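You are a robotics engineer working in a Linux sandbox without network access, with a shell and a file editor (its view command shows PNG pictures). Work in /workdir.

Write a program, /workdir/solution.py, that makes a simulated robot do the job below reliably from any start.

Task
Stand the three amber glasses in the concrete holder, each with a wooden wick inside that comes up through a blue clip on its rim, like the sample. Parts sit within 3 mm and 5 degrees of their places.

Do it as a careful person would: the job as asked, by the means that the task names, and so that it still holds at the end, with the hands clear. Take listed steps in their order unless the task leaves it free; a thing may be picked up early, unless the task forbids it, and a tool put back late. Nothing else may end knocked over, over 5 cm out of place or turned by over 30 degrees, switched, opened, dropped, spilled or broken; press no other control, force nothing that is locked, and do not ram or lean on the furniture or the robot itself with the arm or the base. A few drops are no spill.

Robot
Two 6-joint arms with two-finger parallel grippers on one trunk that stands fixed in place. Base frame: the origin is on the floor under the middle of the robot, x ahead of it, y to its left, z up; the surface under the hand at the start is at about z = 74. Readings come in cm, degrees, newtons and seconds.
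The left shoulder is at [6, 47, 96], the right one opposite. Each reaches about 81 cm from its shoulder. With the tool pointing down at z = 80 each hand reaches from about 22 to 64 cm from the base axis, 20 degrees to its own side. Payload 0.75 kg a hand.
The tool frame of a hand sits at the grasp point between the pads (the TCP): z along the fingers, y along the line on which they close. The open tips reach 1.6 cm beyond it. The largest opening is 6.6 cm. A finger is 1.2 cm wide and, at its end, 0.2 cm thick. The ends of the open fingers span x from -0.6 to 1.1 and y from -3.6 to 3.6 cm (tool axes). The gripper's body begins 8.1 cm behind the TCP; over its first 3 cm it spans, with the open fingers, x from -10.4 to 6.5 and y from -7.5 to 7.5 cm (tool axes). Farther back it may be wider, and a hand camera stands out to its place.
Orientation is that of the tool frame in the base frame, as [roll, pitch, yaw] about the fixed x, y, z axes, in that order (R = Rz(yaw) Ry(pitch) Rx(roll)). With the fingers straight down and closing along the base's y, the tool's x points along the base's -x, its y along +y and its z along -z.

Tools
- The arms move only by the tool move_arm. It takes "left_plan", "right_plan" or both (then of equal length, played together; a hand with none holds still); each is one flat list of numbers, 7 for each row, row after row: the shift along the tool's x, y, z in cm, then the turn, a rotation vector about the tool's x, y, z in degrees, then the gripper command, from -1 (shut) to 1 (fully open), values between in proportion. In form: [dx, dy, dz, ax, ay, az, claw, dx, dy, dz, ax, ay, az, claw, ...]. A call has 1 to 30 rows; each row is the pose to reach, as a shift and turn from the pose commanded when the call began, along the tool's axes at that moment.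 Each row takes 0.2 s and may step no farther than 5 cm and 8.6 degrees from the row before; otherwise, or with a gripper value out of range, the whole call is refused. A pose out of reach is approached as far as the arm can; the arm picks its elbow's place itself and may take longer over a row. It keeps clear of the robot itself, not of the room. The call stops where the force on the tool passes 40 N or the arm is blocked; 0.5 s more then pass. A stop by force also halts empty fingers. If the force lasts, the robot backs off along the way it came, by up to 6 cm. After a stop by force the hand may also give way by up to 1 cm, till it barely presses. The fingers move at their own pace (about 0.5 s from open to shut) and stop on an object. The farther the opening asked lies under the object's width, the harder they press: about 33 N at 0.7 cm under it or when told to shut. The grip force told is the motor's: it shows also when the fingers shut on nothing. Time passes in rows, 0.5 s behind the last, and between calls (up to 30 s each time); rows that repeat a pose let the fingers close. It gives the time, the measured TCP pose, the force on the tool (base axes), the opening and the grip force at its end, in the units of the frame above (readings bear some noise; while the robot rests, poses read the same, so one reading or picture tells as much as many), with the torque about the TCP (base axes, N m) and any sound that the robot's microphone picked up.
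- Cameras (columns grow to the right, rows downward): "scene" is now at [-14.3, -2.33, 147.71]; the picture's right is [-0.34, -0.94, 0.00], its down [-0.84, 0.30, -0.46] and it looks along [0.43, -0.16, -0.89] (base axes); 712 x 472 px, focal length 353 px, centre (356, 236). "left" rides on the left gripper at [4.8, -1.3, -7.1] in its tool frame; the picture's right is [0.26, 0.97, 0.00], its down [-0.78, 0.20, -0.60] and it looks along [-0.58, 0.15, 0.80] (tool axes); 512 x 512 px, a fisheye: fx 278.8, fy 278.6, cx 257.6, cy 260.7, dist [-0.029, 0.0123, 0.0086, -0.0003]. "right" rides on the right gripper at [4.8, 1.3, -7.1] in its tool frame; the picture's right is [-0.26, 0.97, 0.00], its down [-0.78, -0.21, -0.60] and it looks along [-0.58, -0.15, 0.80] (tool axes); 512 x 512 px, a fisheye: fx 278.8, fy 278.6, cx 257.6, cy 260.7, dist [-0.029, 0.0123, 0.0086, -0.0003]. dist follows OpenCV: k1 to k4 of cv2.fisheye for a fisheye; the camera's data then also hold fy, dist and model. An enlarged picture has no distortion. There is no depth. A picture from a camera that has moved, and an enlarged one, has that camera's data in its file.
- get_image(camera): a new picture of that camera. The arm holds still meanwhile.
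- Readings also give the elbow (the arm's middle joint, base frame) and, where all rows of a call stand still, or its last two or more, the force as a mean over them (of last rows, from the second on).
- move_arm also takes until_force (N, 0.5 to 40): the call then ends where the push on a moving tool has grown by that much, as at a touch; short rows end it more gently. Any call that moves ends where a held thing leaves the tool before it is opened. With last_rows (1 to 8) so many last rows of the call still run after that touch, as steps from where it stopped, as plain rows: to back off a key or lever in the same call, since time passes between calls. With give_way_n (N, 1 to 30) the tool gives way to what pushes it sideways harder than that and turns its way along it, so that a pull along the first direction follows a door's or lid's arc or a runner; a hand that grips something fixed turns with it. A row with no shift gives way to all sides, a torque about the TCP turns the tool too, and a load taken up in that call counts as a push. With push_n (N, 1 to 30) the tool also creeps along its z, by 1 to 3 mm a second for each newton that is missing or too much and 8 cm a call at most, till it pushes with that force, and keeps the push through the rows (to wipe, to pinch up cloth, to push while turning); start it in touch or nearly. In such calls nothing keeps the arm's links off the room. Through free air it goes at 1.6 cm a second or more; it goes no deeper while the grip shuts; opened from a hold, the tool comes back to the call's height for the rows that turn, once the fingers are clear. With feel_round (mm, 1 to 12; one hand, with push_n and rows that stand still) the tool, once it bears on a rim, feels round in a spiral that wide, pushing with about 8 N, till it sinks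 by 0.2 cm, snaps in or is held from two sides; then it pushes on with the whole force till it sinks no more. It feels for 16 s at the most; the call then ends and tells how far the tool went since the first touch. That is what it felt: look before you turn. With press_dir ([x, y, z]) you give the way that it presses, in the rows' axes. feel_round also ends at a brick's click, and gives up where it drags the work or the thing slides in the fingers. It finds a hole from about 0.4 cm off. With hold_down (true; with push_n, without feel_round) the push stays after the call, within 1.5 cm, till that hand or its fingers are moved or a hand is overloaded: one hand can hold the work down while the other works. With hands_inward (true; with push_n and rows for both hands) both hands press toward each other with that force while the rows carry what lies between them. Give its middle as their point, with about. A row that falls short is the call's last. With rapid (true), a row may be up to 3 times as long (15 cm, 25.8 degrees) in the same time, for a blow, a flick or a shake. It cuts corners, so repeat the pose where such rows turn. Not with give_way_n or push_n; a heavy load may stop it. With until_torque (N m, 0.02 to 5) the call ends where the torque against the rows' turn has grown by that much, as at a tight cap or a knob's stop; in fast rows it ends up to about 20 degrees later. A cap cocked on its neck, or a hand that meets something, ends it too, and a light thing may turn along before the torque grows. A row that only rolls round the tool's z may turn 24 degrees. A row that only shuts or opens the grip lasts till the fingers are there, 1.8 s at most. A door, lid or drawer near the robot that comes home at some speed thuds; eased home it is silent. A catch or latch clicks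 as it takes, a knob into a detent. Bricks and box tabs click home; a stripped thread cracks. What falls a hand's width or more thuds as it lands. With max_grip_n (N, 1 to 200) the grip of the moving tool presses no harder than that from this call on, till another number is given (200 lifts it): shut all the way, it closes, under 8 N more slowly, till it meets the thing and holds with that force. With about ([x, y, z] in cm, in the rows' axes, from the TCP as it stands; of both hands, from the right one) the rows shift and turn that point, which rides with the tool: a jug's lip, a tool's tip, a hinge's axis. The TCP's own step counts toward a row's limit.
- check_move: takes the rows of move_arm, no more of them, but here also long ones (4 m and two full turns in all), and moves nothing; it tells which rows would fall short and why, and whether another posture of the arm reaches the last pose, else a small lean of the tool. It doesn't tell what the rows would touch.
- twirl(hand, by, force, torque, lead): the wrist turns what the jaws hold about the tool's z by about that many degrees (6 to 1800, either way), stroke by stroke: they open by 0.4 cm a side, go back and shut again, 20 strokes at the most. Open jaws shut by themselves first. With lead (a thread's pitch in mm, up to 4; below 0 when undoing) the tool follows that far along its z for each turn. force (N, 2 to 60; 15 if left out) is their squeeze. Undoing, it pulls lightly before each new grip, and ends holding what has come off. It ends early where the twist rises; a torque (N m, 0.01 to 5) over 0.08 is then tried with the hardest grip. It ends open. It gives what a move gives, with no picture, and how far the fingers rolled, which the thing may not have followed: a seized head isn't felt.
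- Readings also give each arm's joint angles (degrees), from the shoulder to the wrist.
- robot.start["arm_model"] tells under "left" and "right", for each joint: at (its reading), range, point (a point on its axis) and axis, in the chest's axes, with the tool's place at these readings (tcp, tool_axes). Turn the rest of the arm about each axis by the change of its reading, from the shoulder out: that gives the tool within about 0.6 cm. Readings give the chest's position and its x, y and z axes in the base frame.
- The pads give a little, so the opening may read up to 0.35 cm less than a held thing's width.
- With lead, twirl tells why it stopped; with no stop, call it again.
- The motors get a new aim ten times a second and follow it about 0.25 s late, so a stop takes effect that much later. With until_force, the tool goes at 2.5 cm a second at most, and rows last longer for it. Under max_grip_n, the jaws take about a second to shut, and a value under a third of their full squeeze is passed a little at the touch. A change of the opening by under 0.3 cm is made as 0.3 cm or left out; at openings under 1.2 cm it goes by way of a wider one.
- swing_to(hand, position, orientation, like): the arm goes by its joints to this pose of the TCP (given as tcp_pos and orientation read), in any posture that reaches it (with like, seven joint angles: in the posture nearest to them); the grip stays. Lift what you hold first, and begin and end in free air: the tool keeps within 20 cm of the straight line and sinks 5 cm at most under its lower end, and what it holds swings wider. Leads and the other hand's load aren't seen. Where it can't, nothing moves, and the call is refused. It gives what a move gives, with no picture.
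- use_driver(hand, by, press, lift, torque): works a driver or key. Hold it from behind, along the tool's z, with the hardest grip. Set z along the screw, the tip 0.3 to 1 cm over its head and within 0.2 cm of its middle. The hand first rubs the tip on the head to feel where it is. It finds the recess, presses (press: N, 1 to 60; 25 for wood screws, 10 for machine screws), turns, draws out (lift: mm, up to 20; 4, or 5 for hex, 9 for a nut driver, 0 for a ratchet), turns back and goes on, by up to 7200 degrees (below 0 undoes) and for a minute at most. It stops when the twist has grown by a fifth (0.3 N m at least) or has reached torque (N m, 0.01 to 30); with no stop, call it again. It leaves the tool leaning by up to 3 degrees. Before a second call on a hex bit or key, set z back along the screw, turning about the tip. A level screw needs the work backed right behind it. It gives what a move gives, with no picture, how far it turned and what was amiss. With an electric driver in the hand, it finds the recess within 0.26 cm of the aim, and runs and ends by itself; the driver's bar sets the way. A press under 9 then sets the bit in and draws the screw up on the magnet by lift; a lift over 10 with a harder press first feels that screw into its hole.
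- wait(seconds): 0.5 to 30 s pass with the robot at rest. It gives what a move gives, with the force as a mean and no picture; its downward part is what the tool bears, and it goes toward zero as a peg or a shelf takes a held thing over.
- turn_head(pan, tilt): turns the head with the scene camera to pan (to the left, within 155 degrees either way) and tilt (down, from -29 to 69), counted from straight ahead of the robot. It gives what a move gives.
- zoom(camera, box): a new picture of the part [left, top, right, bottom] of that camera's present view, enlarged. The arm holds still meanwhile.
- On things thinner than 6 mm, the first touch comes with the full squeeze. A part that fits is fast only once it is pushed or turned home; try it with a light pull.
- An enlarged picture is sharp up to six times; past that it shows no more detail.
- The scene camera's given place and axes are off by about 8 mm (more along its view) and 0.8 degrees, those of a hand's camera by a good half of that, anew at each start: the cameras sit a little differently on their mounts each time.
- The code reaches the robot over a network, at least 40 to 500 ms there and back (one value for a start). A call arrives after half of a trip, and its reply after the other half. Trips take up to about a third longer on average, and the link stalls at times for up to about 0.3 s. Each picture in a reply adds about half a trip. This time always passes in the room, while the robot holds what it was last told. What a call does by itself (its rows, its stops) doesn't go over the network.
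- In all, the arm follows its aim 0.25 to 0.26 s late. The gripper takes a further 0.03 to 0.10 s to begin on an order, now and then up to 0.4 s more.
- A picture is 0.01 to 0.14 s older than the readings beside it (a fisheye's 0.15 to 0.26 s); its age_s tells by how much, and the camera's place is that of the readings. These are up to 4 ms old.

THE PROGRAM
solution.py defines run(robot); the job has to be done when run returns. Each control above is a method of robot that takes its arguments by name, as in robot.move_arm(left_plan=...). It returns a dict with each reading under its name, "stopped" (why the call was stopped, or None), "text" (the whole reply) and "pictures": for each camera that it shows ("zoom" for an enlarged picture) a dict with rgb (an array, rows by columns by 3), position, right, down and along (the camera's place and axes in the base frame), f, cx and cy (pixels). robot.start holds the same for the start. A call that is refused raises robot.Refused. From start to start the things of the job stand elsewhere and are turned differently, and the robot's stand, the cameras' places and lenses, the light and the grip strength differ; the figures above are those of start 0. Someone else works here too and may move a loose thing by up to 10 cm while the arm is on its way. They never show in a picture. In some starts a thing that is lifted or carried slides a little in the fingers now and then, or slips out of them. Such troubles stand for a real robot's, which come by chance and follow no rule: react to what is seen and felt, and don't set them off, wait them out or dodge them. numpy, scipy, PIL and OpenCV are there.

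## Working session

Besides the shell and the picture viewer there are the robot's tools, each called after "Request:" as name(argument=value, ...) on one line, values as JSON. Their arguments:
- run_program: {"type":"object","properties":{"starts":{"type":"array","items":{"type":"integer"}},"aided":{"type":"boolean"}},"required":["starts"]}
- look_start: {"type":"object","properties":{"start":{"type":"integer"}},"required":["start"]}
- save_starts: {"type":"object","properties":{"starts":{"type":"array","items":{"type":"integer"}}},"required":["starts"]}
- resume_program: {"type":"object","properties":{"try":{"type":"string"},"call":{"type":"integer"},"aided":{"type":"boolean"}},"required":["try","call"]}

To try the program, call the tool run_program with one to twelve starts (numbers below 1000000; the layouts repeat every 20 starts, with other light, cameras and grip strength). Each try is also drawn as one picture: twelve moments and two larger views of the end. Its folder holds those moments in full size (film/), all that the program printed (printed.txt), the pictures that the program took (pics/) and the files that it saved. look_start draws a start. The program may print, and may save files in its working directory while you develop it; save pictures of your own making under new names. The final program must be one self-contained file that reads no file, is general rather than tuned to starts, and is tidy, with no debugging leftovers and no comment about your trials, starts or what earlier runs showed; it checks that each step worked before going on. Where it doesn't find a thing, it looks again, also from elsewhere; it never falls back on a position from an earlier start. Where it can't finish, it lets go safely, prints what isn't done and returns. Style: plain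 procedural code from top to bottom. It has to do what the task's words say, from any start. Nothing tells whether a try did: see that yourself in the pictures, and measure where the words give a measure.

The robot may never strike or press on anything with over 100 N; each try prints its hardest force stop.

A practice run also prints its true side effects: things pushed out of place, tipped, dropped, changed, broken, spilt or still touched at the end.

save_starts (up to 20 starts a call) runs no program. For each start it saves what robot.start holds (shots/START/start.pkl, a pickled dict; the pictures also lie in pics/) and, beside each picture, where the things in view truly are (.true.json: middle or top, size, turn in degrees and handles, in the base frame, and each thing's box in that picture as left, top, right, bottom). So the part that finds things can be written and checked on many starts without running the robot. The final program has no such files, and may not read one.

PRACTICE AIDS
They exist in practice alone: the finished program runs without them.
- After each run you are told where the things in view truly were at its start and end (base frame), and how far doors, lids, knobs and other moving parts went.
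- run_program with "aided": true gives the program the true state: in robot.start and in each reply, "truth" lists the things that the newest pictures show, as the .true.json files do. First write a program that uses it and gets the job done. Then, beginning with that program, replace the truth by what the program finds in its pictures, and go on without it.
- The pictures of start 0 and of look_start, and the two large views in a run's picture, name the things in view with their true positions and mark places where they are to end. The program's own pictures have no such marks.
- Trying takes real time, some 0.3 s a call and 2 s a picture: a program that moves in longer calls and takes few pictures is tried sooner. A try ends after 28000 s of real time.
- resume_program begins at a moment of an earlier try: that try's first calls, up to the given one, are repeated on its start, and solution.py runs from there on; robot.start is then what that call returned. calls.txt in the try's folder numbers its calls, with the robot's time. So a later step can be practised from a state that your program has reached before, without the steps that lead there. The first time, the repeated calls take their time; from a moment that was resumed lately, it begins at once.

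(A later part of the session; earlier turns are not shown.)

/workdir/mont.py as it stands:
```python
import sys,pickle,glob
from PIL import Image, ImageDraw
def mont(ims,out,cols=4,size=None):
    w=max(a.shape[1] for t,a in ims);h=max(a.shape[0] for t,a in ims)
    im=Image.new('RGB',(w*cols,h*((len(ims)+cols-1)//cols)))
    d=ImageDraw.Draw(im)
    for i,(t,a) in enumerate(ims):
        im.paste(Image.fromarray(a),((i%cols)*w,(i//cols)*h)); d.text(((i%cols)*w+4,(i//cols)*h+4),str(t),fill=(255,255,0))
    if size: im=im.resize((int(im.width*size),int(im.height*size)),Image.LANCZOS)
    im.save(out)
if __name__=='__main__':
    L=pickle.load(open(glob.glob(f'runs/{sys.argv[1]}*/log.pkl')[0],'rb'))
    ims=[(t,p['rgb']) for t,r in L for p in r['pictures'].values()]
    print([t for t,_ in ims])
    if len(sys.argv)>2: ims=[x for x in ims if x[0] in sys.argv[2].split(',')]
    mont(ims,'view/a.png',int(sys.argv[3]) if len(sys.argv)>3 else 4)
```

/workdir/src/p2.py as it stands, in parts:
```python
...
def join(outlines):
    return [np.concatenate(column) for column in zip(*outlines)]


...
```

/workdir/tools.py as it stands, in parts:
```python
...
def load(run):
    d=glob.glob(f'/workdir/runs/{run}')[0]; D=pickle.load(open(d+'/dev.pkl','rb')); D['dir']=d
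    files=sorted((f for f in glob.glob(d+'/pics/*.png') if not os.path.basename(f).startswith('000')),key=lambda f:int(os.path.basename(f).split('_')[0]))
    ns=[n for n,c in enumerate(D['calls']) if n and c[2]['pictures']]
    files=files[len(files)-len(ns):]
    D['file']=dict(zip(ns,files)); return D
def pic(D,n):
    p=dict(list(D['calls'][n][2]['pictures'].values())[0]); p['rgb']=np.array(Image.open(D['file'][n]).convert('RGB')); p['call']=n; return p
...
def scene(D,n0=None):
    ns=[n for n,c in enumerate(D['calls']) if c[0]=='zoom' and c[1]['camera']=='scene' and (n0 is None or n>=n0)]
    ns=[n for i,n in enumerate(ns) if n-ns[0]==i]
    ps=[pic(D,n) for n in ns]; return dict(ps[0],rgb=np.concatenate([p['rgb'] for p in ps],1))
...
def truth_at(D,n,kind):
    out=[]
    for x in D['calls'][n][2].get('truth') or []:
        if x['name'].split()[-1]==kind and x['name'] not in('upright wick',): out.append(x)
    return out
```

```bash
cd /workdir; cat src/p4.py
```

```text
# ---------------------------------------------------------------- taking stock

LOOSE_TOP = dict(glass=TABLE + HEIGHT['glass'], wick=TABLE + RACK_FLOOR + HEIGHT['wick'], clip=TABLE + HEIGHT['clip'])
FLAT = (2, 2, 0.01, 0.01, 0.01, 5)
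HOLDER_VIEWS = ((22, 0, 0), (21, 50, 0), (19, 20, 20), (26, -25, 15), (21, -50, 0))
SWINGS = (0, 40, -40)


def hand_picture(robot, arm):
    return robot.get_image(camera=arm['hand'])['pictures'][arm['hand']]


def look(robot, arm):
    return hand_view(arm, hand_picture(robot, arm))


def scene_view(robot, bench):
    """Two enlarged pictures side by side that show the table, with the arms out of the way."""
    for arm in bench['arms']:
        park(robot, bench, arm)
    whole = robot.start['pictures']['scene']
    rows, columns = whole['rgb'].shape[:2]
    width = int(0.68 * whole['f'])
    height = round(width * rows / columns)
    top = (rows - height) // 2
    left, right = (robot.zoom(camera='scene', box=[x, top, x + width, top + height])['pictures']['zoom']
                   for x in (columns // 2 - width, columns // 2))
    axes = Rotation.from_matrix(np.stack([left[name] for name in ('right', 'down', 'along')], 1)).as_matrix()
    return make_view(dict(left, rgb=np.hstack([left['rgb'], right['rgb']])),
                     frame(axes, left['position'] + bench['scene_shift']))


def sight_holder(robot, bench, arm):
    """See the holder from all round with one hand; the fingers in view tell how its camera sits."""
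    shots = []
    for height, swing, extra in HOLDER_VIEWS:
        aim_camera(robot, bench, bench['holder'][:3, 3], height, swing, extra, arm)
        shots.append((arm['q'], hand_picture(robot, arm)))
    slips = [step_between(np.eye(4), fit(make_view(picture, arm['mount']), finger_outline, np.eye(4),
                                         (0.4, 0.4, 0.4, 0.35, 0.35, 0.35), 0.8)[0]) for _, picture in shots]
    arm['mount'] = inv(nudge(np.eye(4), np.median(slips, axis=0))) @ arm['mount']
    sights, holder = [], bench['holder']
    for q, picture in shots:
        view = hand_view(dict(arm, q=q), picture)
        fits = [find_holder(view, holder[:2, 3], (half, half), yaw_of(holder) + np.arange(-9, 10, 3), (2, 2, 2, 15, 15, 15))
                for half in (2, 4, 7)]
        pose, quality = max(fits, key=lambda entry: entry[1])
        note('sight', arm=dict(arm, q=q), call=picture['call'], pose=pose, quality=quality)  # DEV
        if quality > 0.72:
            sights.append((q, inv(view['camera']) @ pose))
    return sights


def calibrate(robot, bench):
    """Find the joints' zero errors with which all sightings agree on where the holder is."""
    arms, rough = bench['arms'], bench['holder']
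    sights = [(i, *sight) for i in (1, 0) for sight in sight_holder(robot, bench, arms[i])]

    def unpack(x):
        mounts = [nudge(np.eye(4), np.r_[0, 0, 0, slip]) @ arm['mount'] for arm, slip in zip(arms, x[12:18].reshape(2, 3))]
        return x[:12].reshape(2, 6), mounts, upright(x[18], x[19], rough[2, 3], x[20])

    def misses(x):
        zeros, mounts, holder = unpack(x)
        errors = [step_between(holder, forward(arms[i], q + zeros[i]) @ mounts[i] @ seen) for i, q, seen in sights]
        return np.r_[x[:12] / 2, x[12:18] / 0.3, (np.reshape(errors, (-1, 6)) / (0.08, 0.08, 0.1, 0.7, 0.3, 0.2)).ravel()]

    result = least_squares(misses, np.r_[np.zeros(18), rough[:2, 3], yaw_of(rough)], loss='soft_l1', f_scale=2)
    agreeing = [i for (i, _, _), miss in zip(sights, result.fun[18:].reshape(-1, 6)) if norm(miss) < 6]
    say('calibrated', len(sights), len(agreeing), round(result.cost))  # DEV
    if min(agreeing.count(0), agreeing.count(1)) < 3:
        return False
    zeros, mounts, bench['holder'] = unpack(result.x)
    for arm, zero, mount in zip(arms, zeros, mounts):
        arm.update(zero=zero, mount=mount)
    bench['scene_shift'] = bench['holder'][:3, 3] - rough[:3, 3]
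    note('calibrated', bench=dict(bench, scene=None), misses=misses(result.x))  # DEV
    return True


def move_holder(bench, pose):
    change = pose @ inv(bench['holder'])
    for thing in bench['things']:
        if on_holder(bench, thing['pose']):
            thing['pose'] = change @ thing['pose']
    bench['holder'] = pose


def follow_holder(robot, bench):
    """If the holder has been moved, find it anew, first with the head's camera and then from near."""
    old, ends = bench['holder'], box((-12, 12), (0,), (0,))
    rough, quality = find_holder(bench['scene'], old[:2, 3], (12, 12), yaw_of(old) + np.arange(-45, 46, 5), FLAT)
    note('holder', quality=quality, shift=norm(put(rough, ends) - put(old, ends), axis=1).max())  # DEV
    if quality < 0.35 or norm(put(rough, ends) - put(old, ends), axis=1).max() < 1:
        return
    say('holder moved', rough[:2, 3])  # DEV
    move_holder(bench, rough)
    view = look(robot, aim_camera(robot, bench, rough[:3, 3], 22))
    exact, quality = find_holder(view, rough[:2, 3], (2, 2), yaw_of(rough) + np.arange(-6, 7, 3), FLAT)
    if quality > 0.4:
        move_holder(bench, exact)


def on_a_glass(view, pose):
    """Whether there is amber under the arms of a clip."""
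    ring = put(pose, np.array([circle(radius, -CLIP_ON_RIM) for radius in (1.8, 2.2)]))
    return (sample(colour_map(view, AMBER), project(view, ring)) > 0.2).mean() > 0.33


def table_area(bench):
    return (bench['holder'][0, 3] - 4, 2), (19, 55)


def mark_sample(bench):
    """The sample is the glass that has a clip on it already; it is left alone."""
    for pose, _ in spot_clips(bench['scene'], *table_area(bench), TABLE + 8.4):
        if on_a_glass(bench['scene'], pose):
            bench['samples'].append(pose)
            bench['fixtures'] += [(*pose[:2, 3], TABLE + 11.2, 3.3), (*pose[:2, 3], TABLE + 1.5, 8)]


def times_missed(bench, kind, pose):
    """How often a hand's camera has failed to find such a thing here."""
    return sum(missed == kind and apart(place, pose) < 2.5 for missed, place in bench['misses'])


def spot_loose(view, kind, centre, half):
    """Poses of what looks like a loose thing of this kind, the likeliest first."""
    if kind == 'wick':
        return find(view, kind, upright(*centre, LOOSE_TOP[kind]), half, 0.72)
    poses = [pose for pose, _ in SPOT[kind](view, centre, half, LOOSE_TOP[kind])]
    return [pose for pose in poses if kind == 'glass' or not on_a_glass(view, pose)]


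def add_loose(bench, view, centre, half, before=()):
    """Fill up the list of things from a view; a thing that was known before keeps its exact pose."""
    for kind in GRIP:
        alike = [thing for thing in bench['things'] if thing['kind'] == kind]
        for pose in spot_loose(view, kind, centre, half) if len(alike) < 3 else []:
            if (len(alike) == 3 or on_holder(bench, pose) or times_missed(bench, kind, pose) >= len(SWINGS)
                    or any(apart(pose, other) < 4 for other in bench['samples'])
                    or any(apart(pose, other['pose']) < 2.5 for other in alike)):
                continue
            known = [thing for thing in before if thing['kind'] == kind and apart(thing['pose'], pose) < 2]
            alike.append(known[0] if known else dict(kind=kind, pose=pose, seat=None))
            bench['things'].append(alike[-1])
            if kind == 'wick' and not known:
                bench['fixtures'].append((*pose[:2, 3], TABLE + RACK_TOP, 3.2))


def survey(robot, bench):
    """List the things on the table anew from the head's camera."""
    bench['scene'] = scene_view(robot, bench)
    follow_holder(robot, bench)
    before = bench['things']
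    bench['things'] = [thing for thing in before
                       if thing['seat'] is not None or any(arm['load'] is thing for arm in bench['arms'])
                       or on_holder(bench, thing['pose']) and times_missed(bench, thing['kind'], thing['pose']) < len(SWINGS)]
    add_loose(bench, bench['scene'], *table_area(bench), before)
    note('survey', bench=dict(bench, scene=None))  # DEV
    say('survey', *(sum(t['kind'] == k and t['seat'] is None for t in bench['things']) for k in GRIP), 'sample', len(bench['samples']))  # DEV


def search_table(robot, bench):
    """Look over the table with the hands' cameras for what the head's camera didn't show."""
    for x, y in ((33, -32), (49, -32), (49, -11), (33, -11), (33, 11), (49, 11), (49, 32), (33, 32)):
        if len(bench['things']) < 3 * len(GRIP):
            add_loose(bench, look(robot, aim_camera(robot, bench, np.array([x, y, TABLE]), 30)), (x, y), (12, 14))


def set_up(robot, bench):
    """Find the holder, calibrate the arms on it and take stock; tells whether that worked."""
    for arm in bench['arms']:
        anchor(robot, arm)
        glide(robot, arm, [park_pose(arm)], 4)
    for pan in (0, 0, 20, -20):
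        robot.turn_head(pan=pan, tilt=53)
        bench['holder'], quality = find_holder(scene_view(robot, bench), (45, 0), (20, 30), range(0, 180, 6), FLAT)
        note('holder', quality=quality, shift=0)  # DEV
        if quality > 0.35 and calibrate(robot, bench):
            bench['scene'] = scene_view(robot, bench)
            mark_sample(bench)
            add_loose(bench, bench['scene'], *table_area(bench))
            note('survey', bench=dict(bench, scene=None))  # DEV
            return True
    return False


# ---------------------------------------------------------------- checking

def sound_parts(view, bench, seat):
    """How many of a seat's things, counted from the glass up, this view shows to sit as they should."""
    glass, wick, clip = (seated(bench, seat, kind) for kind in GRIP)
    note('check', glass=glass, wick=wick, clip=clip, camera=view['camera'], call=view['call'])  # DEV
    if clip:
        hub, hub_quality = fit(view, clip_outline, clip['pose'], (0.4, 0.4, 0.4, 5, 5, 10), 0.5)
        guess = raised(upright(*hub[:3, 3], yaw_of(hub)), SEATED_TOP['wick'] - SEATED_TOP['clip'])
        _, end_quality = fit(view, wick_end_outline, guess, (0.15, 0.1, 0.2, 1, 1, 5), 0.3)
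        view = covered(view, [put(hub, solid) for solid in clip_solids()])
    rim, quality = fit(view, glass_outline, glass['pose'], (0.4, 0.4, 0.3, 4, 4, 0.1), 0.5)
    sunk = rim[2, 3] - seat_pose(bench, seat, 'glass')[2, 3]
    say(' check', seat, 'rim %.2f lean %.1f z %.2f' % (quality, lean_of(rim), sunk))  # DEV
    if quality < 0.45 or lean_of(rim) > 4.5 or abs(sunk) > 0.6:
        return 0
    if not wick:
        glass['pose'] = upright(*rim[:3, 3])
        return 1
    if not clip:
        guess = upright(*rim[:3, 3] + (SEATED_TOP['wick'] - SEATED_TOP['glass']) * UP, yaw_of(wick['pose']))
        top, quality = fit(view, wick_outline, guess, (0.3, 0.3, 0.03, 0.3, 0.3, 0.2), 0.2)
        say(' check', seat, 'wick %.2f' % quality, (top - rim)[:2, 3])  # DEV
        if quality > 0.5:
            wick['pose'] = frame(position=(glass['pose'] - rim)[:3, 3]) @ top
        return 1 + (quality > 0.5 and apart(top, rim) < 0.25)
    say(' check', seat, 'clip %.2f end %.2f lean %.1f' % (hub_quality, end_quality, lean_of(hub)), (hub - rim)[:3, 3])  # DEV
    if hub_quality < 0.55 or end_quality < 0.55:
        return 1
    return 2 + (apart(hub, rim) < 0.4 and abs(hub[2, 3] - rim[2, 3] - CLIP_ON_RIM) < 0.3 and lean_of(hub) < 4.5)


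def check_seat(robot, bench, seat, arm=None):
    """Look at a seat, from further sides if in doubt. What sits amiss, and all above it, counts as loose."""
    stack = [thing for thing in (seated(bench, seat, kind) for kind in GRIP) if thing]
    sound = sound_parts(look(robot, arm), bench, seat) if arm else 0
    for swing in SWINGS:
        if sound < len(stack):
            view = look(robot, aim_camera(robot, bench, stack[0]['pose'][:3, 3], 15, swing))
            sound = max(sound, sound_parts(view, bench, seat))
    for thing in stack[sound:]:
        say('amiss', seat, thing['kind'])  # DEV
        thing['seat'] = None
    return sound == len(stack)


def check_seats(robot, bench):
    order = sorted(range(3), key=lambda seat: seat_pose(bench, seat, 'glass')[1, 3])
    return all([check_seat(robot, bench, seat) for seat in order])


# ---------------------------------------------------------------- handling

ENTRY_DEPTH = dict(glass=POCKET_DEPTH, wick=HEIGHT['glass'] - GLASS_FLOOR, clip=SEATED_TOP['wick'] - SEATED_TOP['glass'])


def relocate(view, thing, half):
    """Update a loose thing from a hand's view; tells whether it is still about where it was."""
    found = find(view, thing['kind'], thing['pose'], half, 0.48 if thing['kind'] == 'glass' else 0.6)
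    found = sorted((pose for pose in found if apart(pose, thing['pose']) < 1.5 * half),
                   key=lambda pose: apart(pose, thing['pose']))
    note('relocate', thing=thing, found=found, camera=view['camera'], call=view['call'])  # DEV
    if found:
        thing['pose'] = found[0]
    return bool(found)


def cross_sights(sights):
    """Two views from different sides tell where a wick is, and so whether it is on the table, in the rack or on it."""
    normals = np.array([np.cross(UP, pose[:3, 3] - view['camera'][:3, 3])[:2] for view, pose in sights])
    place = np.linalg.solve(normals, [normal @ pose[:2, 3] for normal, (_, pose) in zip(normals, sights)])
    options = []
    for floor in (0, RACK_FLOOR, RACK_TOP):
        for _, seen in sights:
            guess = upright(*place, TABLE + floor + HEIGHT['wick'], yaw_of(seen))
            fits = [fit(view, wick_outline, guess, (0.06, 0.06, 0.06, 0.3, 0.3, 5), 0.15) for view, _ in sights]
            options.append((fits[0][1] + fits[1][1], guess))
    note('cross', options=options, sights=[(view['call'], pose) for view, pose in sights])  # DEV
    return max(options, key=lambda option: option[0])[1]


def examine(robot, bench, thing, arm):
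    """Look at a thing from near, and from other sides after each miss; tells whether it is there."""
    kind, pose, sights = thing['kind'], thing['pose'], []
    swing = SWINGS[times_missed(bench, kind, pose) % len(SWINGS)]
    for side in (30, -30) if kind == 'wick' else (0,):
        view = look(robot, aim_camera(robot, bench, pose[:3, 3] - 0.3 * HEIGHT[kind] * UP, 17, swing + side, 10, arm))
        if relocate(view, thing, 2.5):
            sights.append((view, thing['pose']))
    if len(sights) == 2 and apart(sights[0][1], sights[1][1]) < 2.2:
        thing['pose'] = cross_sights(sights)
    if not sights:
        say('not seen', kind, pose[:2, 3])  # DEV
        bench['misses'].append((kind, pose))
    return bool(sights)


def gap_fits(arm, kind):
    return abs(arm['gap'] - GRIP[kind]['width']) < 0.45


def measure_hold(view, arm):
    """Find how the held thing sits in the fingers; tells whether it is there."""
    kind, tool = arm['load']['kind'], tool_pose(arm)
    guess = tool @ arm['hold']
    if kind == 'wick':
        swung = [nudge(guess, np.array([0, 0, 0, 0, angle, 0])) for angle in range(-15, 16, 3)]
        pose, quality = best_fit(view, held_wick_outline, swung, (0.2, 0.05, 0.3, 1, 4, 0.1), 0.4)
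    elif kind == 'glass':
        pose, quality = best_fit(dict(view, clear=np.ones_like(view['clear'])), glass_outline,
                                 [raised(guess, -slid) for slid in (0, 0.5, 1)], (0.4, 0.08, 0.4, 1, 6, 0.1), 0.4)
    else:
        pose, quality = fit(view, clip_outline, guess, (0.3, 0.3, 0.3, 5, 5, 6), 0.4)
    note('hold', kind=kind, guess=guess, pose=pose, quality=quality, arm=arm, call=view['call'])  # DEV
    if quality < (0.3 if kind == 'glass' else 0.5) or not gap_fits(arm, kind):
        say('hold lost', kind, round(quality, 2), arm['gap'])  # DEV
        return False
    arm['hold'], arm['load']['pose'] = inv(tool) @ pose, pose
    return True


def pick(robot, bench, arm, thing, move):
    kind = thing['kind']
    grip, hover = GRIP[kind], GRIP[kind]['depth'] + 2.3
    set_fingers(robot, call_arm(robot, bench, arm), grip['wide'])
    if not (travel(robot, bench, arm, raised(grip_pose(kind, thing['pose'], move['start'], move['tilt']), hover))
            and relocate(look(robot, arm), thing, 1.2)):
        return False
    goal = grip_pose(kind, thing['pose'], move['start'], move['tilt'])
    if not (glide(robot, arm, [raised(goal, hover), raised(goal, 1.8)], 1.0) and home_in(robot, arm, goal, 0.25)):
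        return False
    note('at grip', goal=goal, arm=arm)  # DEV
    set_fingers(robot, arm, 0, max_grip_n=grip['force'])
    if not gap_fits(arm, kind):
        return False
    pose = thing['pose'] if kind == 'clip' else upright(*thing['pose'][:3, 3], move['start'])
    arm['load'], arm['hold'] = thing, inv(tool_pose(arm)) @ pose
    arm['hold'][1, 3] = 0
    return glide(robot, arm, [raised(goal, 2.0)], 0.7, learn=False) and measure_hold(look(robot, arm), arm)


def past_load(view, arm):
    """The view without what the held thing hides."""
    kind, pose = arm['load']['kind'], arm['load']['pose']
    if kind == 'clip':
        solids = clip_solids()
    else:
        radius = GLASS_RADIUS if kind == 'glass' else 0.6
        solids = [np.r_[circle(radius, 0, 12), circle(radius, -HEIGHT[kind], 12)],
                  circle(max(radius, 1.1), -HEIGHT[kind], 12)]
    return covered(view, [put(pose, solid) for solid in solids])


def find_seat(view, bench, seat, kind):
    """Where this view puts the top of a thing that sits in a seat, if it shows the seat."""
    if kind == 'glass':
        others = [put(thing['pose'], np.r_[circle(GLASS_RADIUS, 0, 12), circle(GLASS_RADIUS, -5, 12)])
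                  for thing in bench['things'] if thing['seat'] is not None and thing['kind'] == 'glass']
        holder, quality = fit(covered(view, others), holder_outline, bench['holder'], (0.25, 0.25, 0.2, 0.5, 0.4, 0.3), 0.5)
        note('seat', kind=kind, seat=seat, guess=bench['holder'], pose=holder, quality=quality, camera=view['camera'], call=view['call'])  # DEV
        return seat_pose(dict(holder=holder), seat, kind)[:3, 3] if quality > 0.4 else None
    rim, quality = fit(view, glass_outline, seated(bench, seat, 'glass')['pose'], (0.4, 0.4, 0.3, 0.7, 0.7, 0.1), 0.5)
    note('seat', kind=kind, seat=seat, guess=seated(bench, seat, 'glass')['pose'], pose=rim, quality=quality, camera=view['camera'], call=view['call'])  # DEV
    return rim[:3, 3] + (SEATED_TOP[kind] - SEATED_TOP['glass']) * UP if quality > 0.5 else None


def reach_down(robot, arm, pose, slack):
    """Lower the held thing to a pose; tells whether nothing held it up on the way."""
    goal = pose @ inv(arm['hold'])
    return glide(robot, arm, [goal], 0.5, learn=False) and tool_pose(arm)[2, 3] - goal[2, 3] < slack


def hover(robot, arm, pose, within):
    """Bring the held thing to a pose in free air, minding its lower end."""
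    foot = arm['hold'] @ upright(0, 0, -HEIGHT[arm['load']['kind']])
    return home_in(robot, arm, pose @ inv(arm['hold']), within, foot)


def insert(robot, bench, arm, seat, place):
    """Lower the held thing into its seat; tells whether it got all the way."""
    kind = arm['load']['kind']
    entry = raised(place, ENTRY_DEPTH[kind])
    if kind == 'clip':
        entry[:2, 3] += (seated(bench, seat, 'wick')['pose'] - seated(bench, seat, 'glass')['pose'])[:2, 3]
    if not hover(robot, arm, raised(entry, 0.4), 0.3 if kind == 'wick' else 0.1):
        return False
    note('entry', goal=raised(entry, 0.4) @ inv(arm['hold']), arm=arm)  # DEV
    if kind == 'glass':
        return reach_down(robot, arm, place, 0.65)
    if not (reach_down(robot, arm, raised(entry, -1.3), 0.8) and reach_down(robot, arm, raised(place, 1.8), 0.8)):
        return False
    if kind == 'wick':
        return hover(robot, arm, raised(place, 0.3), 0.07)
    return reach_down(robot, arm, raised(place, -0.4), 0.9)


def put_down(robot, bench, arm, move):
    """Carry the held thing to its seat or spot, lower it, let go and see whether it stands there."""
    thing, seat = arm['load'], move['seat']
    kind = thing['kind']
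    yaw = yaw_of(thing['pose']) + move['end'] - hand_angles(tool_pose(arm))[0]
    if kind == 'clip' and seat is not None:
        yaw += wrap(yaw_of(seated(bench, seat, 'wick')['pose']) - yaw, 180)
    place = upright(*move['place'][:3, 3], yaw)
    if not travel(robot, bench, arm, raised(place, 1.8 + (seat is not None) * ENTRY_DEPTH[kind]) @ inv(arm['hold'])):
        return False
    view = look(robot, arm)
    held = measure_hold(view, arm)
    if seat is None:
        hover(robot, arm, raised(place, 0.5), 0.3)
        reach_down(robot, arm, raised(place, 0.1), 0.65)
    else:
        top = find_seat(past_load(view, arm), bench, seat, kind) if held else None
        if top is None:
            say('seat not seen', kind)  # DEV
            return False
        place = upright(*top, yaw)
        if not insert(robot, bench, arm, seat, place):
            say('stuck', kind)  # DEV
            return False
    note('down', goal=place @ inv(arm['hold']), arm=arm)  # DEV
    set_fingers(robot, arm, GRIP[kind]['loose'])
    thing.update(pose=place, seat=seat)
    arm['load'] = None
    glide(robot, arm, [within_reach(arm, raised(tool_pose(arm), 5.5))], 0.8, learn=False)
    set_fingers(robot, arm, FULL_GAP)
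    return relocate(look(robot, arm), thing, 1.5) if seat is None else check_seat(robot, bench, seat, arm)


# ---------------------------------------------------------------- the job

def open_seats(bench):
    """What is to be done next: the glasses first, then wick and clip for one glass after the other."""
    glasses = [(seat, 'glass') for seat in range(3) if not seated(bench, seat, 'glass')]
    return glasses or [(seat, kind) for seat in range(3) for kind in ('wick', 'clip') if not seated(bench, seat, kind)][:1]


def choose(bench):
    """The hardest of the open seats and the thing that gets there most easily, as move, thing and seat.

    Whatever is on the holder without being seated comes first, from the top down.
    """
    loose = [thing for thing in bench['things'] if thing['seat'] is None]
    astray = sorted((thing for thing in loose if on_holder(bench, thing['pose'])),
                    key=lambda thing: list(GRIP).index(thing['kind']))[-1:]
    options = []
    for seat, kind in open_seats(bench):
        moves = [(plan_move(bench, thing, seat), thing, seat) for thing in astray or loose if thing['kind'] == kind]
        options += sorted((entry for entry in moves if entry[0]['cost'] < np.inf), key=lambda entry: entry[0]['cost'])[:1]
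    options = options or [(plan_move(bench, thing, None), thing, None) for thing in astray]
    return max((entry for entry in options if entry[0]['cost'] < np.inf), key=lambda entry: entry[0]['cost'], default=None)


def advance(robot, bench):
    """Move one thing; tells whether that worked. A grip that failed is shunned from then on."""
    choice = choose(bench)
    if choice is None:
        say('nothing to take')  # DEV
        search_table(robot, bench)
        choice = choose(bench)
    if choice is None or not examine(robot, bench, choice[1], bench['arms'][choice[0]['arm']]):
        return False
    _, thing, seat = choice
    move = plan_move(bench, thing, seat)
    if move['cost'] == np.inf:
        return False
    arm = bench['arms'][move['arm']]
    say(thing['kind'], thing['pose'][:2, 3].round(), arm['hand'], move['tilt'], move['seat'])  # DEV
    setback = dict(kind=thing['kind'], arm=arm, tilt=move['tilt'], pose=thing['pose'], azimuth=move['start'])
    if pick(robot, bench, arm, thing, move):
        if put_down(robot, bench, arm, move):
            return True
        setback.update(pose=move['place'], azimuth=move['end'])
    bench['setbacks'].append(setback)
    return False


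def recover(robot, bench):
    """After a step that failed: get clear, take stock, set down what is still held and check the seats."""
    for arm in bench['arms']:
        load = arm['load']
        if load:
            load['pose'] = tool_pose(arm) @ arm['hold']
            if not gap_fits(arm, load['kind']) or load['kind'] == 'wick' and not measure_hold(look(robot, arm), arm):
                say('lost', load['kind'], load['pose'][:3, 3])  # DEV
                arm['load'] = None
                load['pose'] = upright(*load['pose'][:2, 3], LOOSE_TOP[load['kind']])
                if on_holder(bench, load['pose']):
                    load['pose'][2, 3] = bench['holder'][2, 3] + SEATED_TOP[load['kind']] + 0.5
        if not arm['load'] and arm['claw'] < 1:
            set_fingers(robot, arm, min(arm['gap'] + 2, FULL_GAP))
    survey(robot, bench)
    for arm in bench['arms']:
        if arm['load']:
            arm['load']['pose'] = tool_pose(arm) @ arm['hold']
            move = plan_move(bench, arm['load'], None)
            if move['cost'] < np.inf:
                put_down(robot, bench, arm, move)
    check_seats(robot, bench)


def run(robot):
    bench = dict(arms=[make_arm(robot, hand) for hand in ('left', 'right')], things=[], fixtures=[], samples=[],
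                 misses=[], setbacks=[], scene_shift=np.zeros(3))
    if not set_up(robot, bench):
        print('Nothing is done: the holder was not found.')
        return
    troubles = 0
    for _ in range(50):
        if not open_seats(bench):
            if check_seats(robot, bench):
                break
        elif any(arm['load'] for arm in bench['arms']) or not advance(robot, bench):
            troubles += 1
            say('TROUBLE')  # DEV
            recover(robot, bench)
            if troubles > 7:
                break
    for arm in bench['arms']:
        park(robot, bench, arm)
    for seat in range(3):
        for kind in GRIP:
            if not seated(bench, seat, kind):
                print('Not done: the', kind, 'of pocket', seat + 1)
```

```bash
cd /workdir; cat src/dev.py; cat tools.py; cat t_sum.py; cat t_w.py; cat src/drop.py
```

```text
# ---------------------------------------------------------------- development harness
import pickle, time, traceback
np.set_printoptions(precision=2, suppress=True, linewidth=170)
DEV = dict(calls=[], notes=[], n=0, truth=None)
class Spy:
    def __init__(s, r):
        s.r = r; s.start = r.start; s.Refused = r.Refused
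        DEV['calls'].append(('start', {}, s.strip(r.start))); DEV['truth'] = r.start.get('truth')
    def strip(s, r):
        r = dict(r); r['pictures'] = {k: {a: b for a, b in p.items() if a != 'rgb'} for k, p in r.get('pictures', {}).items()}
        return r
    def __getattr__(s, name):
        def f(**kw):
            r = getattr(s.r, name)(**kw); DEV['n'] += 1
            for p in r.get('pictures', {}).values(): p['call'] = DEV['n']
            if r.get('truth') is not None: DEV['truth'] = r['truth']
            DEV['calls'].append((name, kw, s.strip(r)))
            return r
        return f
def note(tag, **kw):
    DEV['notes'].append((tag, DEV['n'], pickle.loads(pickle.dumps(kw))))
def say(*a, **k):
    DEV.setdefault('said', []).append(' '.join(map(str, (DEV['n'], *a))))
    if str(a[0]).strip() not in ('check', 'glass', 'wick', 'clip', 'calibrated', 'survey'): print(DEV['n'], *a)
_run = run
def run(robot):
    t = time.process_time()
    try: _run(Spy(robot))
    except Exception: print(traceback.format_exc())
    print('calls', DEV['n'], 'cpu', round(time.process_time() - t))
    pickle.dump(DEV, open('dev.pkl', 'wb'))
import pickle,glob,numpy as np,os,json
from PIL import Image
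from mont import mont
np.set_printoptions(precision=2,suppress=True,linewidth=170)
def load(run):
    d=glob.glob(f'/workdir/runs/{run}')[0]; D=pickle.load(open(d+'/dev.pkl','rb')); D['dir']=d
    files=sorted((f for f in glob.glob(d+'/pics/*.png') if not os.path.basename(f).startswith('000')),key=lambda f:int(os.path.basename(f).split('_')[0]))
    ns=[n for n,c in enumerate(D['calls']) if n and c[2]['pictures']]
    files=files[len(files)-len(ns):]
    D['file']=dict(zip(ns,files)); return D
def pic(D,n):
    p=dict(list(D['calls'][n][2]['pictures'].values())[0]); p['rgb']=np.array(Image.open(D['file'][n]).convert('RGB')); p['call']=n; return p
def layout(k):
    seen={}
    for c in ('scene','left','right'):
        for x in json.load(open(f'/workdir/shots/{k%20}/pics/000_{c}.true.json'))['things']: seen[(x['name'],tuple(x['centre']))]=x
    out=list(seen.values())
    if k%20==5: out.append(dict(name='grey concrete holder',centre=[45.5,8,75.1],yaw=-90))
    if k%20==13: out.append(dict(name='glued sample',centre=[51.3,37.1,79.5],yaw=-97))
    return out
import cv2
def src(*names):
    g={}
    exec(compile(''.join(open(f'/workdir/src/{n}.py').read() for n in names),'core','exec'),g); return g
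def draw(p,fits,k=1,crop=None):
    a=cv2.resize(p['rgb'],None,fx=k,fy=k,interpolation=cv2.INTER_CUBIC) if k!=1 else p['rgb'].copy()
    for f in fits:
        for u,w,s in zip(f['pixels'],f['trust'],f['seen']):
            cv2.circle(a,(int(round((u[0]+.5)*k-.5)),int(round((u[1]+.5)*k-.5))),0,(0,255,0) if w>.6 else (255,0,0) if s else (255,255,0),-1)
    if crop:
        P=fits[0]['pixels']; c=((P.min(0)+P.max(0))/2*k).astype(int); a=np.pad(a,((crop,crop),(crop,crop),(0,0))); c=np.clip(c,0,512*k*5); a=a[c[1]:c[1]+2*crop,c[0]:c[0]+2*crop]
    return a
def scene(D,n0=None):
    ns=[n for n,c in enumerate(D['calls']) if c[0]=='zoom' and c[1]['camera']=='scene' and (n0 is None or n>=n0)]
    ns=[n for i,n in enumerate(ns) if n-ns[0]==i]
    ps=[pic(D,n) for n in ns]; return dict(ps[0],rgb=np.concatenate([p['rgb'] for p in ps],1))
def cam(p):
    from scipy.spatial.transform import Rotation
    T=np.eye(4); T[:3,:3]=Rotation.from_matrix(np.stack([p['right'],p['down'],p['along']],1)).as_matrix(); T[:3,3]=p['position']; return T
def refit(g,kind,items,free,doubt,search=.25,rounds=3,outline=None):
    """joint refit of SIZE[kind][free] over items=[[view,pose]]"""
    from scipy.spatial import cKDTree
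    outline=outline or g['OUTLINE'].get(kind) or g['finger_outline']; S=g['SIZE'][kind]; inv=np.linalg.inv
    for r in range(rounds):
        A=np.zeros((len(free),)*2); b=np.zeros(len(free)); rs=[]
        for it in items:
            v=it[0]; pose,q=g['fit'](v,outline,it[1],doubt,search); f=v['fit']; eye=g['put'](inv(pose),v['camera'][:3,3])
            base=g['project'](v,g['put'](pose,outline(eye)[0])); J=[]
            _,near=cKDTree(base).query(f['pixels'])
            for i in free:
                S[i]+=.005; P=g['project'](v,g['put'](pose,outline(eye)[0])); S[i]-=.005
                if len(P)==len(base) and np.abs(P-base).max()<.4: d=(P-base)[near]
                else: d=P[cKDTree(P).query(base[near])[1]]-base[near]
                J.append(np.clip((d*f['normal']).sum(1)/.005,-60,60))
            J=np.stack(J,1); w=f['trust']*(f['trust']>.5)/(1+(f['miss']/.7)**2); K=f['slopes']
            M=inv(K.T*w@K+np.diag(.25/np.array(doubt)**2)); JK=J.T*w@K
            A+=J.T*w@J-JK@M@JK.T; b+=J.T*w@f['miss']-JK@M@(K.T*w@f['miss']); rs.append(np.sqrt((w*f['miss']**2).sum()/w.sum()))
        d=np.linalg.solve(A+np.eye(len(free))*50,b)
        for i,x in zip(free,d): S[i]+=x
        print(kind,np.round(S,3).tolist(),'rms',round(np.mean(rs),3))
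def arm_at(D,n,g):
    """the arm (with calibration) as it stood for the picture of call n"""
    p=pic(D,n); hand=D['calls'][n][1]['camera']
    B=[kw for t,c,kw in D['notes'] if t=='calibrated'][-1]['bench']; arm=dict([a for a in B['arms'] if a['hand']==hand][0])
    r=[c[2] for c in D['calls'][:n] if hand+'_tcp_pos' in c[2]][-1]; g['take_readings'](arm,r); return arm,p
def truth_at(D,n,kind):
    out=[]
    for x in D['calls'][n][2].get('truth') or []:
        if x['name'].split()[-1]==kind and x['name'] not in('upright wick',): out.append(x)
    return out
from tools import *
import sys,re
V={}
for pat in sys.argv[1:]:
  for d in sorted(glob.glob('runs/'+pat)):
    D=load(os.path.basename(d)); S=D['said']
    for i,s in enumerate(S):
        if 'TROUBLE' in s or 'amiss' in s: print(d[5:],' / '.join(x for x in S[max(i-3,0):i+3] if 'check' not in x or 'amiss' in s))
        if ' check ' in s:
            k=s.split()[3]; V.setdefault(k,[]).append([float(x) for x in re.findall(r'-?\d+\.\d*',s)])
        if 'calibrated' in s: V.setdefault('cal',[]).append([float(x) for x in s.split()[2:]])
    for t,n,kw in D['notes']:
        if t=='holder': V.setdefault('holder',[]).append([kw['quality'],kw['shift']])
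        if t=='hold': V.setdefault('hold '+kw['kind'],[]).append([kw['quality']])
        if t=='seat': V.setdefault('seat '+kw['kind'],[]).append([kw['quality']])
for k,v in V.items():
    v=np.array(v); print(k,len(v),'min',v.min(0),'p5',np.percentile(v,5,0),'med',np.median(v,0),'p95',np.percentile(v,95,0),'max',v.max(0))
from tools import *
import sys
g=src('p1','p2','p3'); globals().update(g)
D=load(sys.argv[1]); a,b=int(sys.argv[2]),int(sys.argv[3]); kind=sys.argv[4]
ims=[]
for n in range(a,b+1):
    name,kw,r=D['calls'][n]
    if name=='get_image':
        ims.append((str(n),pic(D,n)['rgb'][40:400,76:436]))
        tags=[t for t,m,k in D['notes'] if (k.get('call') or k.get('view'))==n]
        print(n,'pic',tags,[(x['centre'],x['tilt'],x['yaw']) for x in truth_at(D,n,kind)][:3])
    elif name=='move_arm':
        h='left' if 'left_plan' in kw else 'right'
        print(n,h[0],len(kw[h+'_plan'])//7,r[h+'_tcp_pos'],r[h+'_orientation'],r[h+'_finger_gap'],r[h+'_ft_force'],r['stopped'] or '', r.get('sound') or '')
mont(ims[-8:],'view/a.png',4)

# experiment: lift each thing, drop it, and see how it lands
def _run(robot):
    bench = dict(arms=[make_arm(robot, hand) for hand in ('left', 'right')], things=[], fixtures=[], samples=[],
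                 misses=[], setbacks=[], scene_shift=np.zeros(3))
    set_up(robot, bench)
    for k, thing in enumerate(sorted(bench['things'], key=lambda t: t['kind'])):
        move = plan_move(bench, thing, None); arm = bench['arms'][move['arm']]
        if not examine(robot, bench, thing, arm): continue
        move = plan_move(bench, thing, None); arm = bench['arms'][move['arm']]
        if not pick(robot, bench, arm, thing, move): print('no pick'); continue
        goal = frame(position=(-1.5 * (k % 3 == 1), 0, 1.8 + 3 * (k % 3 == 2))) @ tool_pose(arm)
        glide(robot, arm, [goal]); set_fingers(robot, arm, arm['gap'] + 0.8); arm['load'] = None
        robot.wait(seconds=1); v = look(robot, arm)
        x = min([x for x in DEV['truth'] if x['name'].split()[-1] == thing['kind']], key=lambda x: norm(x['centre'][:2] - thing['pose'][:2, 3]), default=None)
        print(DEV['n'], thing['kind'], k % 3, thing['pose'][:2, 3].round(1), x and (x['centre'], x['tilt']))
        glide(robot, arm, [raised(tool_pose(arm), 5)])
    scene_view(robot, bench)
```

```bash
cd /workdir; python3 - <<'E'
from tools import *
D=load('019_start118')
print('\n'.join(s for s in D['said'] if 'check' not in s))
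for n,(name,kw,r) in enumerate(D['calls']):
    if 85<=n<=142:
        if name=='move_arm':
            h='left' if 'left_plan' in kw else 'right'
            print(n,h[0],len(kw[h+'_plan'])//7,r[h+'_tcp_pos'],r[h+'_orientation'],r[h+'_finger_gap'],r['stopped'] or '', r.get('sound') or '')
        else: print(n,name,kw.get('camera'))
E
```

```text
28 calibrated 10 10 17
34 glass [56. 22.] left 20 1
45 TROUBLE
45 lost glass [54.69 20.23 84.02]
49 survey 3 3 3 sample 1
52 glass [55. 23.] left 25 1
76 glass [39. -1.] right 15 0
97 glass [36. 28.] left 10 2
108 TROUBLE
108 lost glass [46.14 15.7  83.85]
112 survey 1 3 3 sample 1
120 not seen glass [45.94 26.2 ]
120 TROUBLE
123 survey 1 3 3 sample 1
130 not seen glass [45.94 26.2 ]
130 TROUBLE
133 survey 1 3 3 sample 1
140 not seen glass [45.94 26.2 ]
140 TROUBLE
143 survey 1 3 3 sample 1
150 not seen glass [39.24 33.5 ]
150 TROUBLE
153 survey 1 3 3 sample 1
160 not seen glass [39.24 33.5 ]
160 TROUBLE
163 survey 1 3 3 sample 1
170 not seen glass [39.24 33.5 ]
170 TROUBLE
173 survey 0 3 3 sample 1
85 get_image right
86 r 18 [50.23, -5.0, 82.96] [179.4, 15.0, -138.6] 4.85  
87 get_image right
88 r 6 [50.6, -4.52, 82.74] [179.6, 16.2, -139.1] 4.85  
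89 r 7 [50.34, -4.79, 81.57] [179.6, 15.2, -139.0] 4.85  
90 r 10 [50.33, -4.81, 80.36] [179.6, 15.4, -139.0] 4.85  
91 r 2 [50.32, -4.83, 80.35] [179.6, 15.4, -139.0] 5.96  
92 r 16 [50.3, -4.88, 85.34] [179.5, 15.0, -139.2] 5.96  
93 r 2 [50.33, -4.94, 85.41] [179.7, 15.0, -139.1] 6.55  
94 get_image right
95 r 28 [34.69, -41.51, 103.04] [179.6, 1.1, -178.5] 6.55  
96 l 18 [33.18, 31.54, 88.9] [179.7, 11.1, 147.0] 6.55  
97 get_image left
98 l 2 [33.16, 31.54, 88.88] [179.7, 11.0, 147.0] 6.55  
99 l 14 [36.85, 27.63, 83.31] [179.9, 11.2, 148.9] 6.55  
100 get_image left
101 l 11 [36.75, 27.55, 81.12] [180.0, 11.4, 148.8] 6.55  
102 l 7 [36.68, 27.67, 79.99] [179.7, 11.1, 148.6] 6.55  
103 l 7 [36.74, 27.62, 79.4] [179.8, 11.3, 148.7] 6.55  
104 l 5 [36.73, 27.74, 79.37] [179.9, 11.2, 149.0] 4.9  
105 l 10 [36.69, 27.71, 81.34] [179.8, 11.0, 148.7] 4.9  
106 get_image left
107 l 24 [46.74, 15.48, 83.4] [-179.9, 10.6, 134.4] 0.0 stopped in row 15 (left hand): the held thing left the tool; the commanded pose is now the measured one 
108 swing_to None
109 l 2 [46.77, 15.51, 83.41] [-180.0, 10.6, 134.3] 2.0  
110 l 24 [34.32, 42.03, 102.94] [-179.6, 1.0, 179.2] 2.0  
111 zoom scene
112 zoom scene
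113 r 25 [49.24, -8.17, 89.49] [-179.9, 11.0, -135.4] 6.55  
114 get_image right
115 r 25 [34.82, -41.65, 102.91] [179.6, 0.9, -178.7] 6.55  
116 l 2 [34.25, 42.18, 102.93] [-179.7, 1.1, 179.2] 6.6  
117 l 26 [48.71, 6.08, 89.6] [179.8, 11.5, 133.4] 6.6  
118 get_image left
119 l 19 [42.38, 29.58, 89.14] [-180.0, 11.2, 151.3] 6.6  
120 get_image left
121 l 18 [34.35, 42.08, 102.76] [-179.8, 1.0, 178.7] 6.6  
122 zoom scene
123 zoom scene
124 r 25 [49.31, -8.27, 89.49] [-179.9, 11.2, -135.0] 6.55  
125 get_image right
126 r 25 [34.68, -41.57, 103.02] [179.7, 0.9, -178.6] 6.55  
127 l 26 [48.69, 6.16, 89.42] [179.7, 11.0, 133.3] 6.6  
128 get_image left
129 l 25 [41.18, 26.2, 89.0] [-179.3, 10.6, -169.0] 6.6  
130 get_image left
131 l 18 [34.32, 41.92, 102.85] [-179.8, 1.2, 178.7] 6.6  
132 zoom scene
133 zoom scene
134 r 25 [49.32, -8.18, 89.59] [-180.0, 11.1, -135.1] 6.55  
135 get_image right
136 r 25 [34.7, -41.55, 103.19] [179.7, 1.1, -178.3] 6.55  
137 l 26 [48.67, 6.11, 89.47] [179.8, 11.0, 133.4] 6.6  
138 get_image left
139 l 19 [45.63, 31.33, 88.94] [178.6, 10.9, 111.3] 6.6  
140 get_image left
141 l 27 [34.31, 42.05, 103.0] [-179.9, 1.1, 178.8] 6.6  
142 zoom scene
```

```bash
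cd /workdir; python3 - <<'E'
from tools import *
D=load('019_start118')
s=scene(D,111)['rgb']; print(s.shape)
Image.fromarray(s).save('view/s.png')
mont([(str(n),pic(D,n)['rgb']) for n in (106,120,130,140)],'view/a.png',2)
print(truth_at(D,120,'glass'))
E
```

```text
(472, 1424, 3)
[{'name': 'amber glass', 'centre': [50.4, 3.0, 78.1], 'size': [5.0, 5.0, 5.8], 'yaw': 90.0, 'tilt': 0, 'foot_top_z': [75.2, 81.0]}, {'name': 'amber glass', 'centre': [46.9, 26.3, 76.5], 'size': [5.0, 5.0, 5.8], 'yaw': -47.0, 'tilt': 90, 'foot_top_z': [73.8, 79.3]}, {'name': 'amber glass', 'centre': [50.5, -5.2, 78.1], 'size': [5.0, 5.0, 5.8], 'yaw': 114.0, 'tilt': 0, 'foot_top_z': [75.2, 81.0]}]
```

View /workdir/view/a.png

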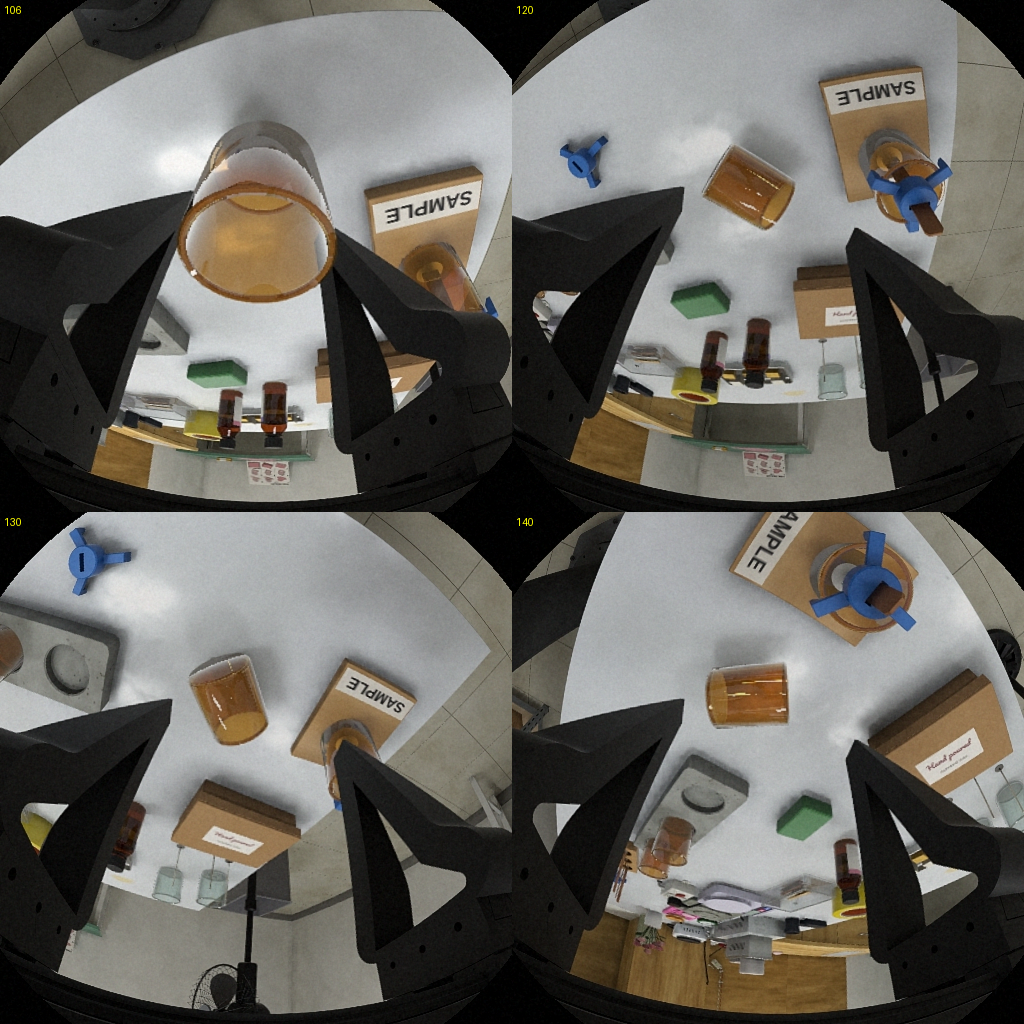

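View /workdir/view/s.png

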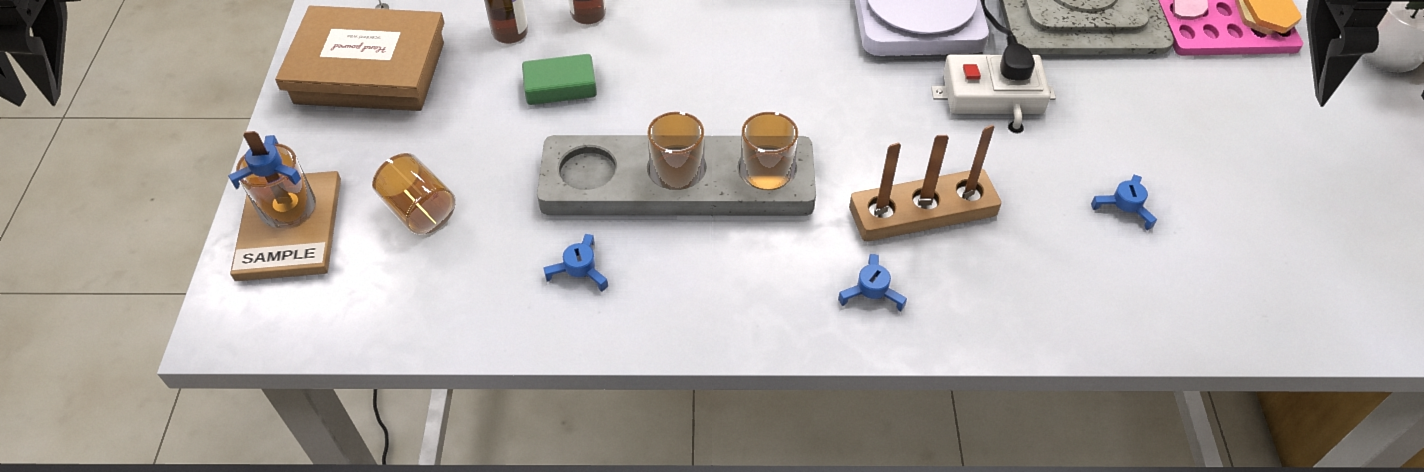

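```bash
cd /workdir; python3 - <<'E'
from tools import *
D=load('019_start118')
s=scene(D,111)['rgb']
def crop(a,x,y,h): return cv2.resize(a[y-h:y+h,x-h:x+h],(480,480),interpolation=cv2.INTER_CUBIC)
mont([('s',crop(s,414,194,60)),('120',crop(pic(D,120)['rgb'],238,187,64)),('130',crop(pic(D,130)['rgb'],230,188,64)),('140',crop(pic(D,140)['rgb'],236,183,64))],'view/a.png',2)
E
```

```text
(no output)
```

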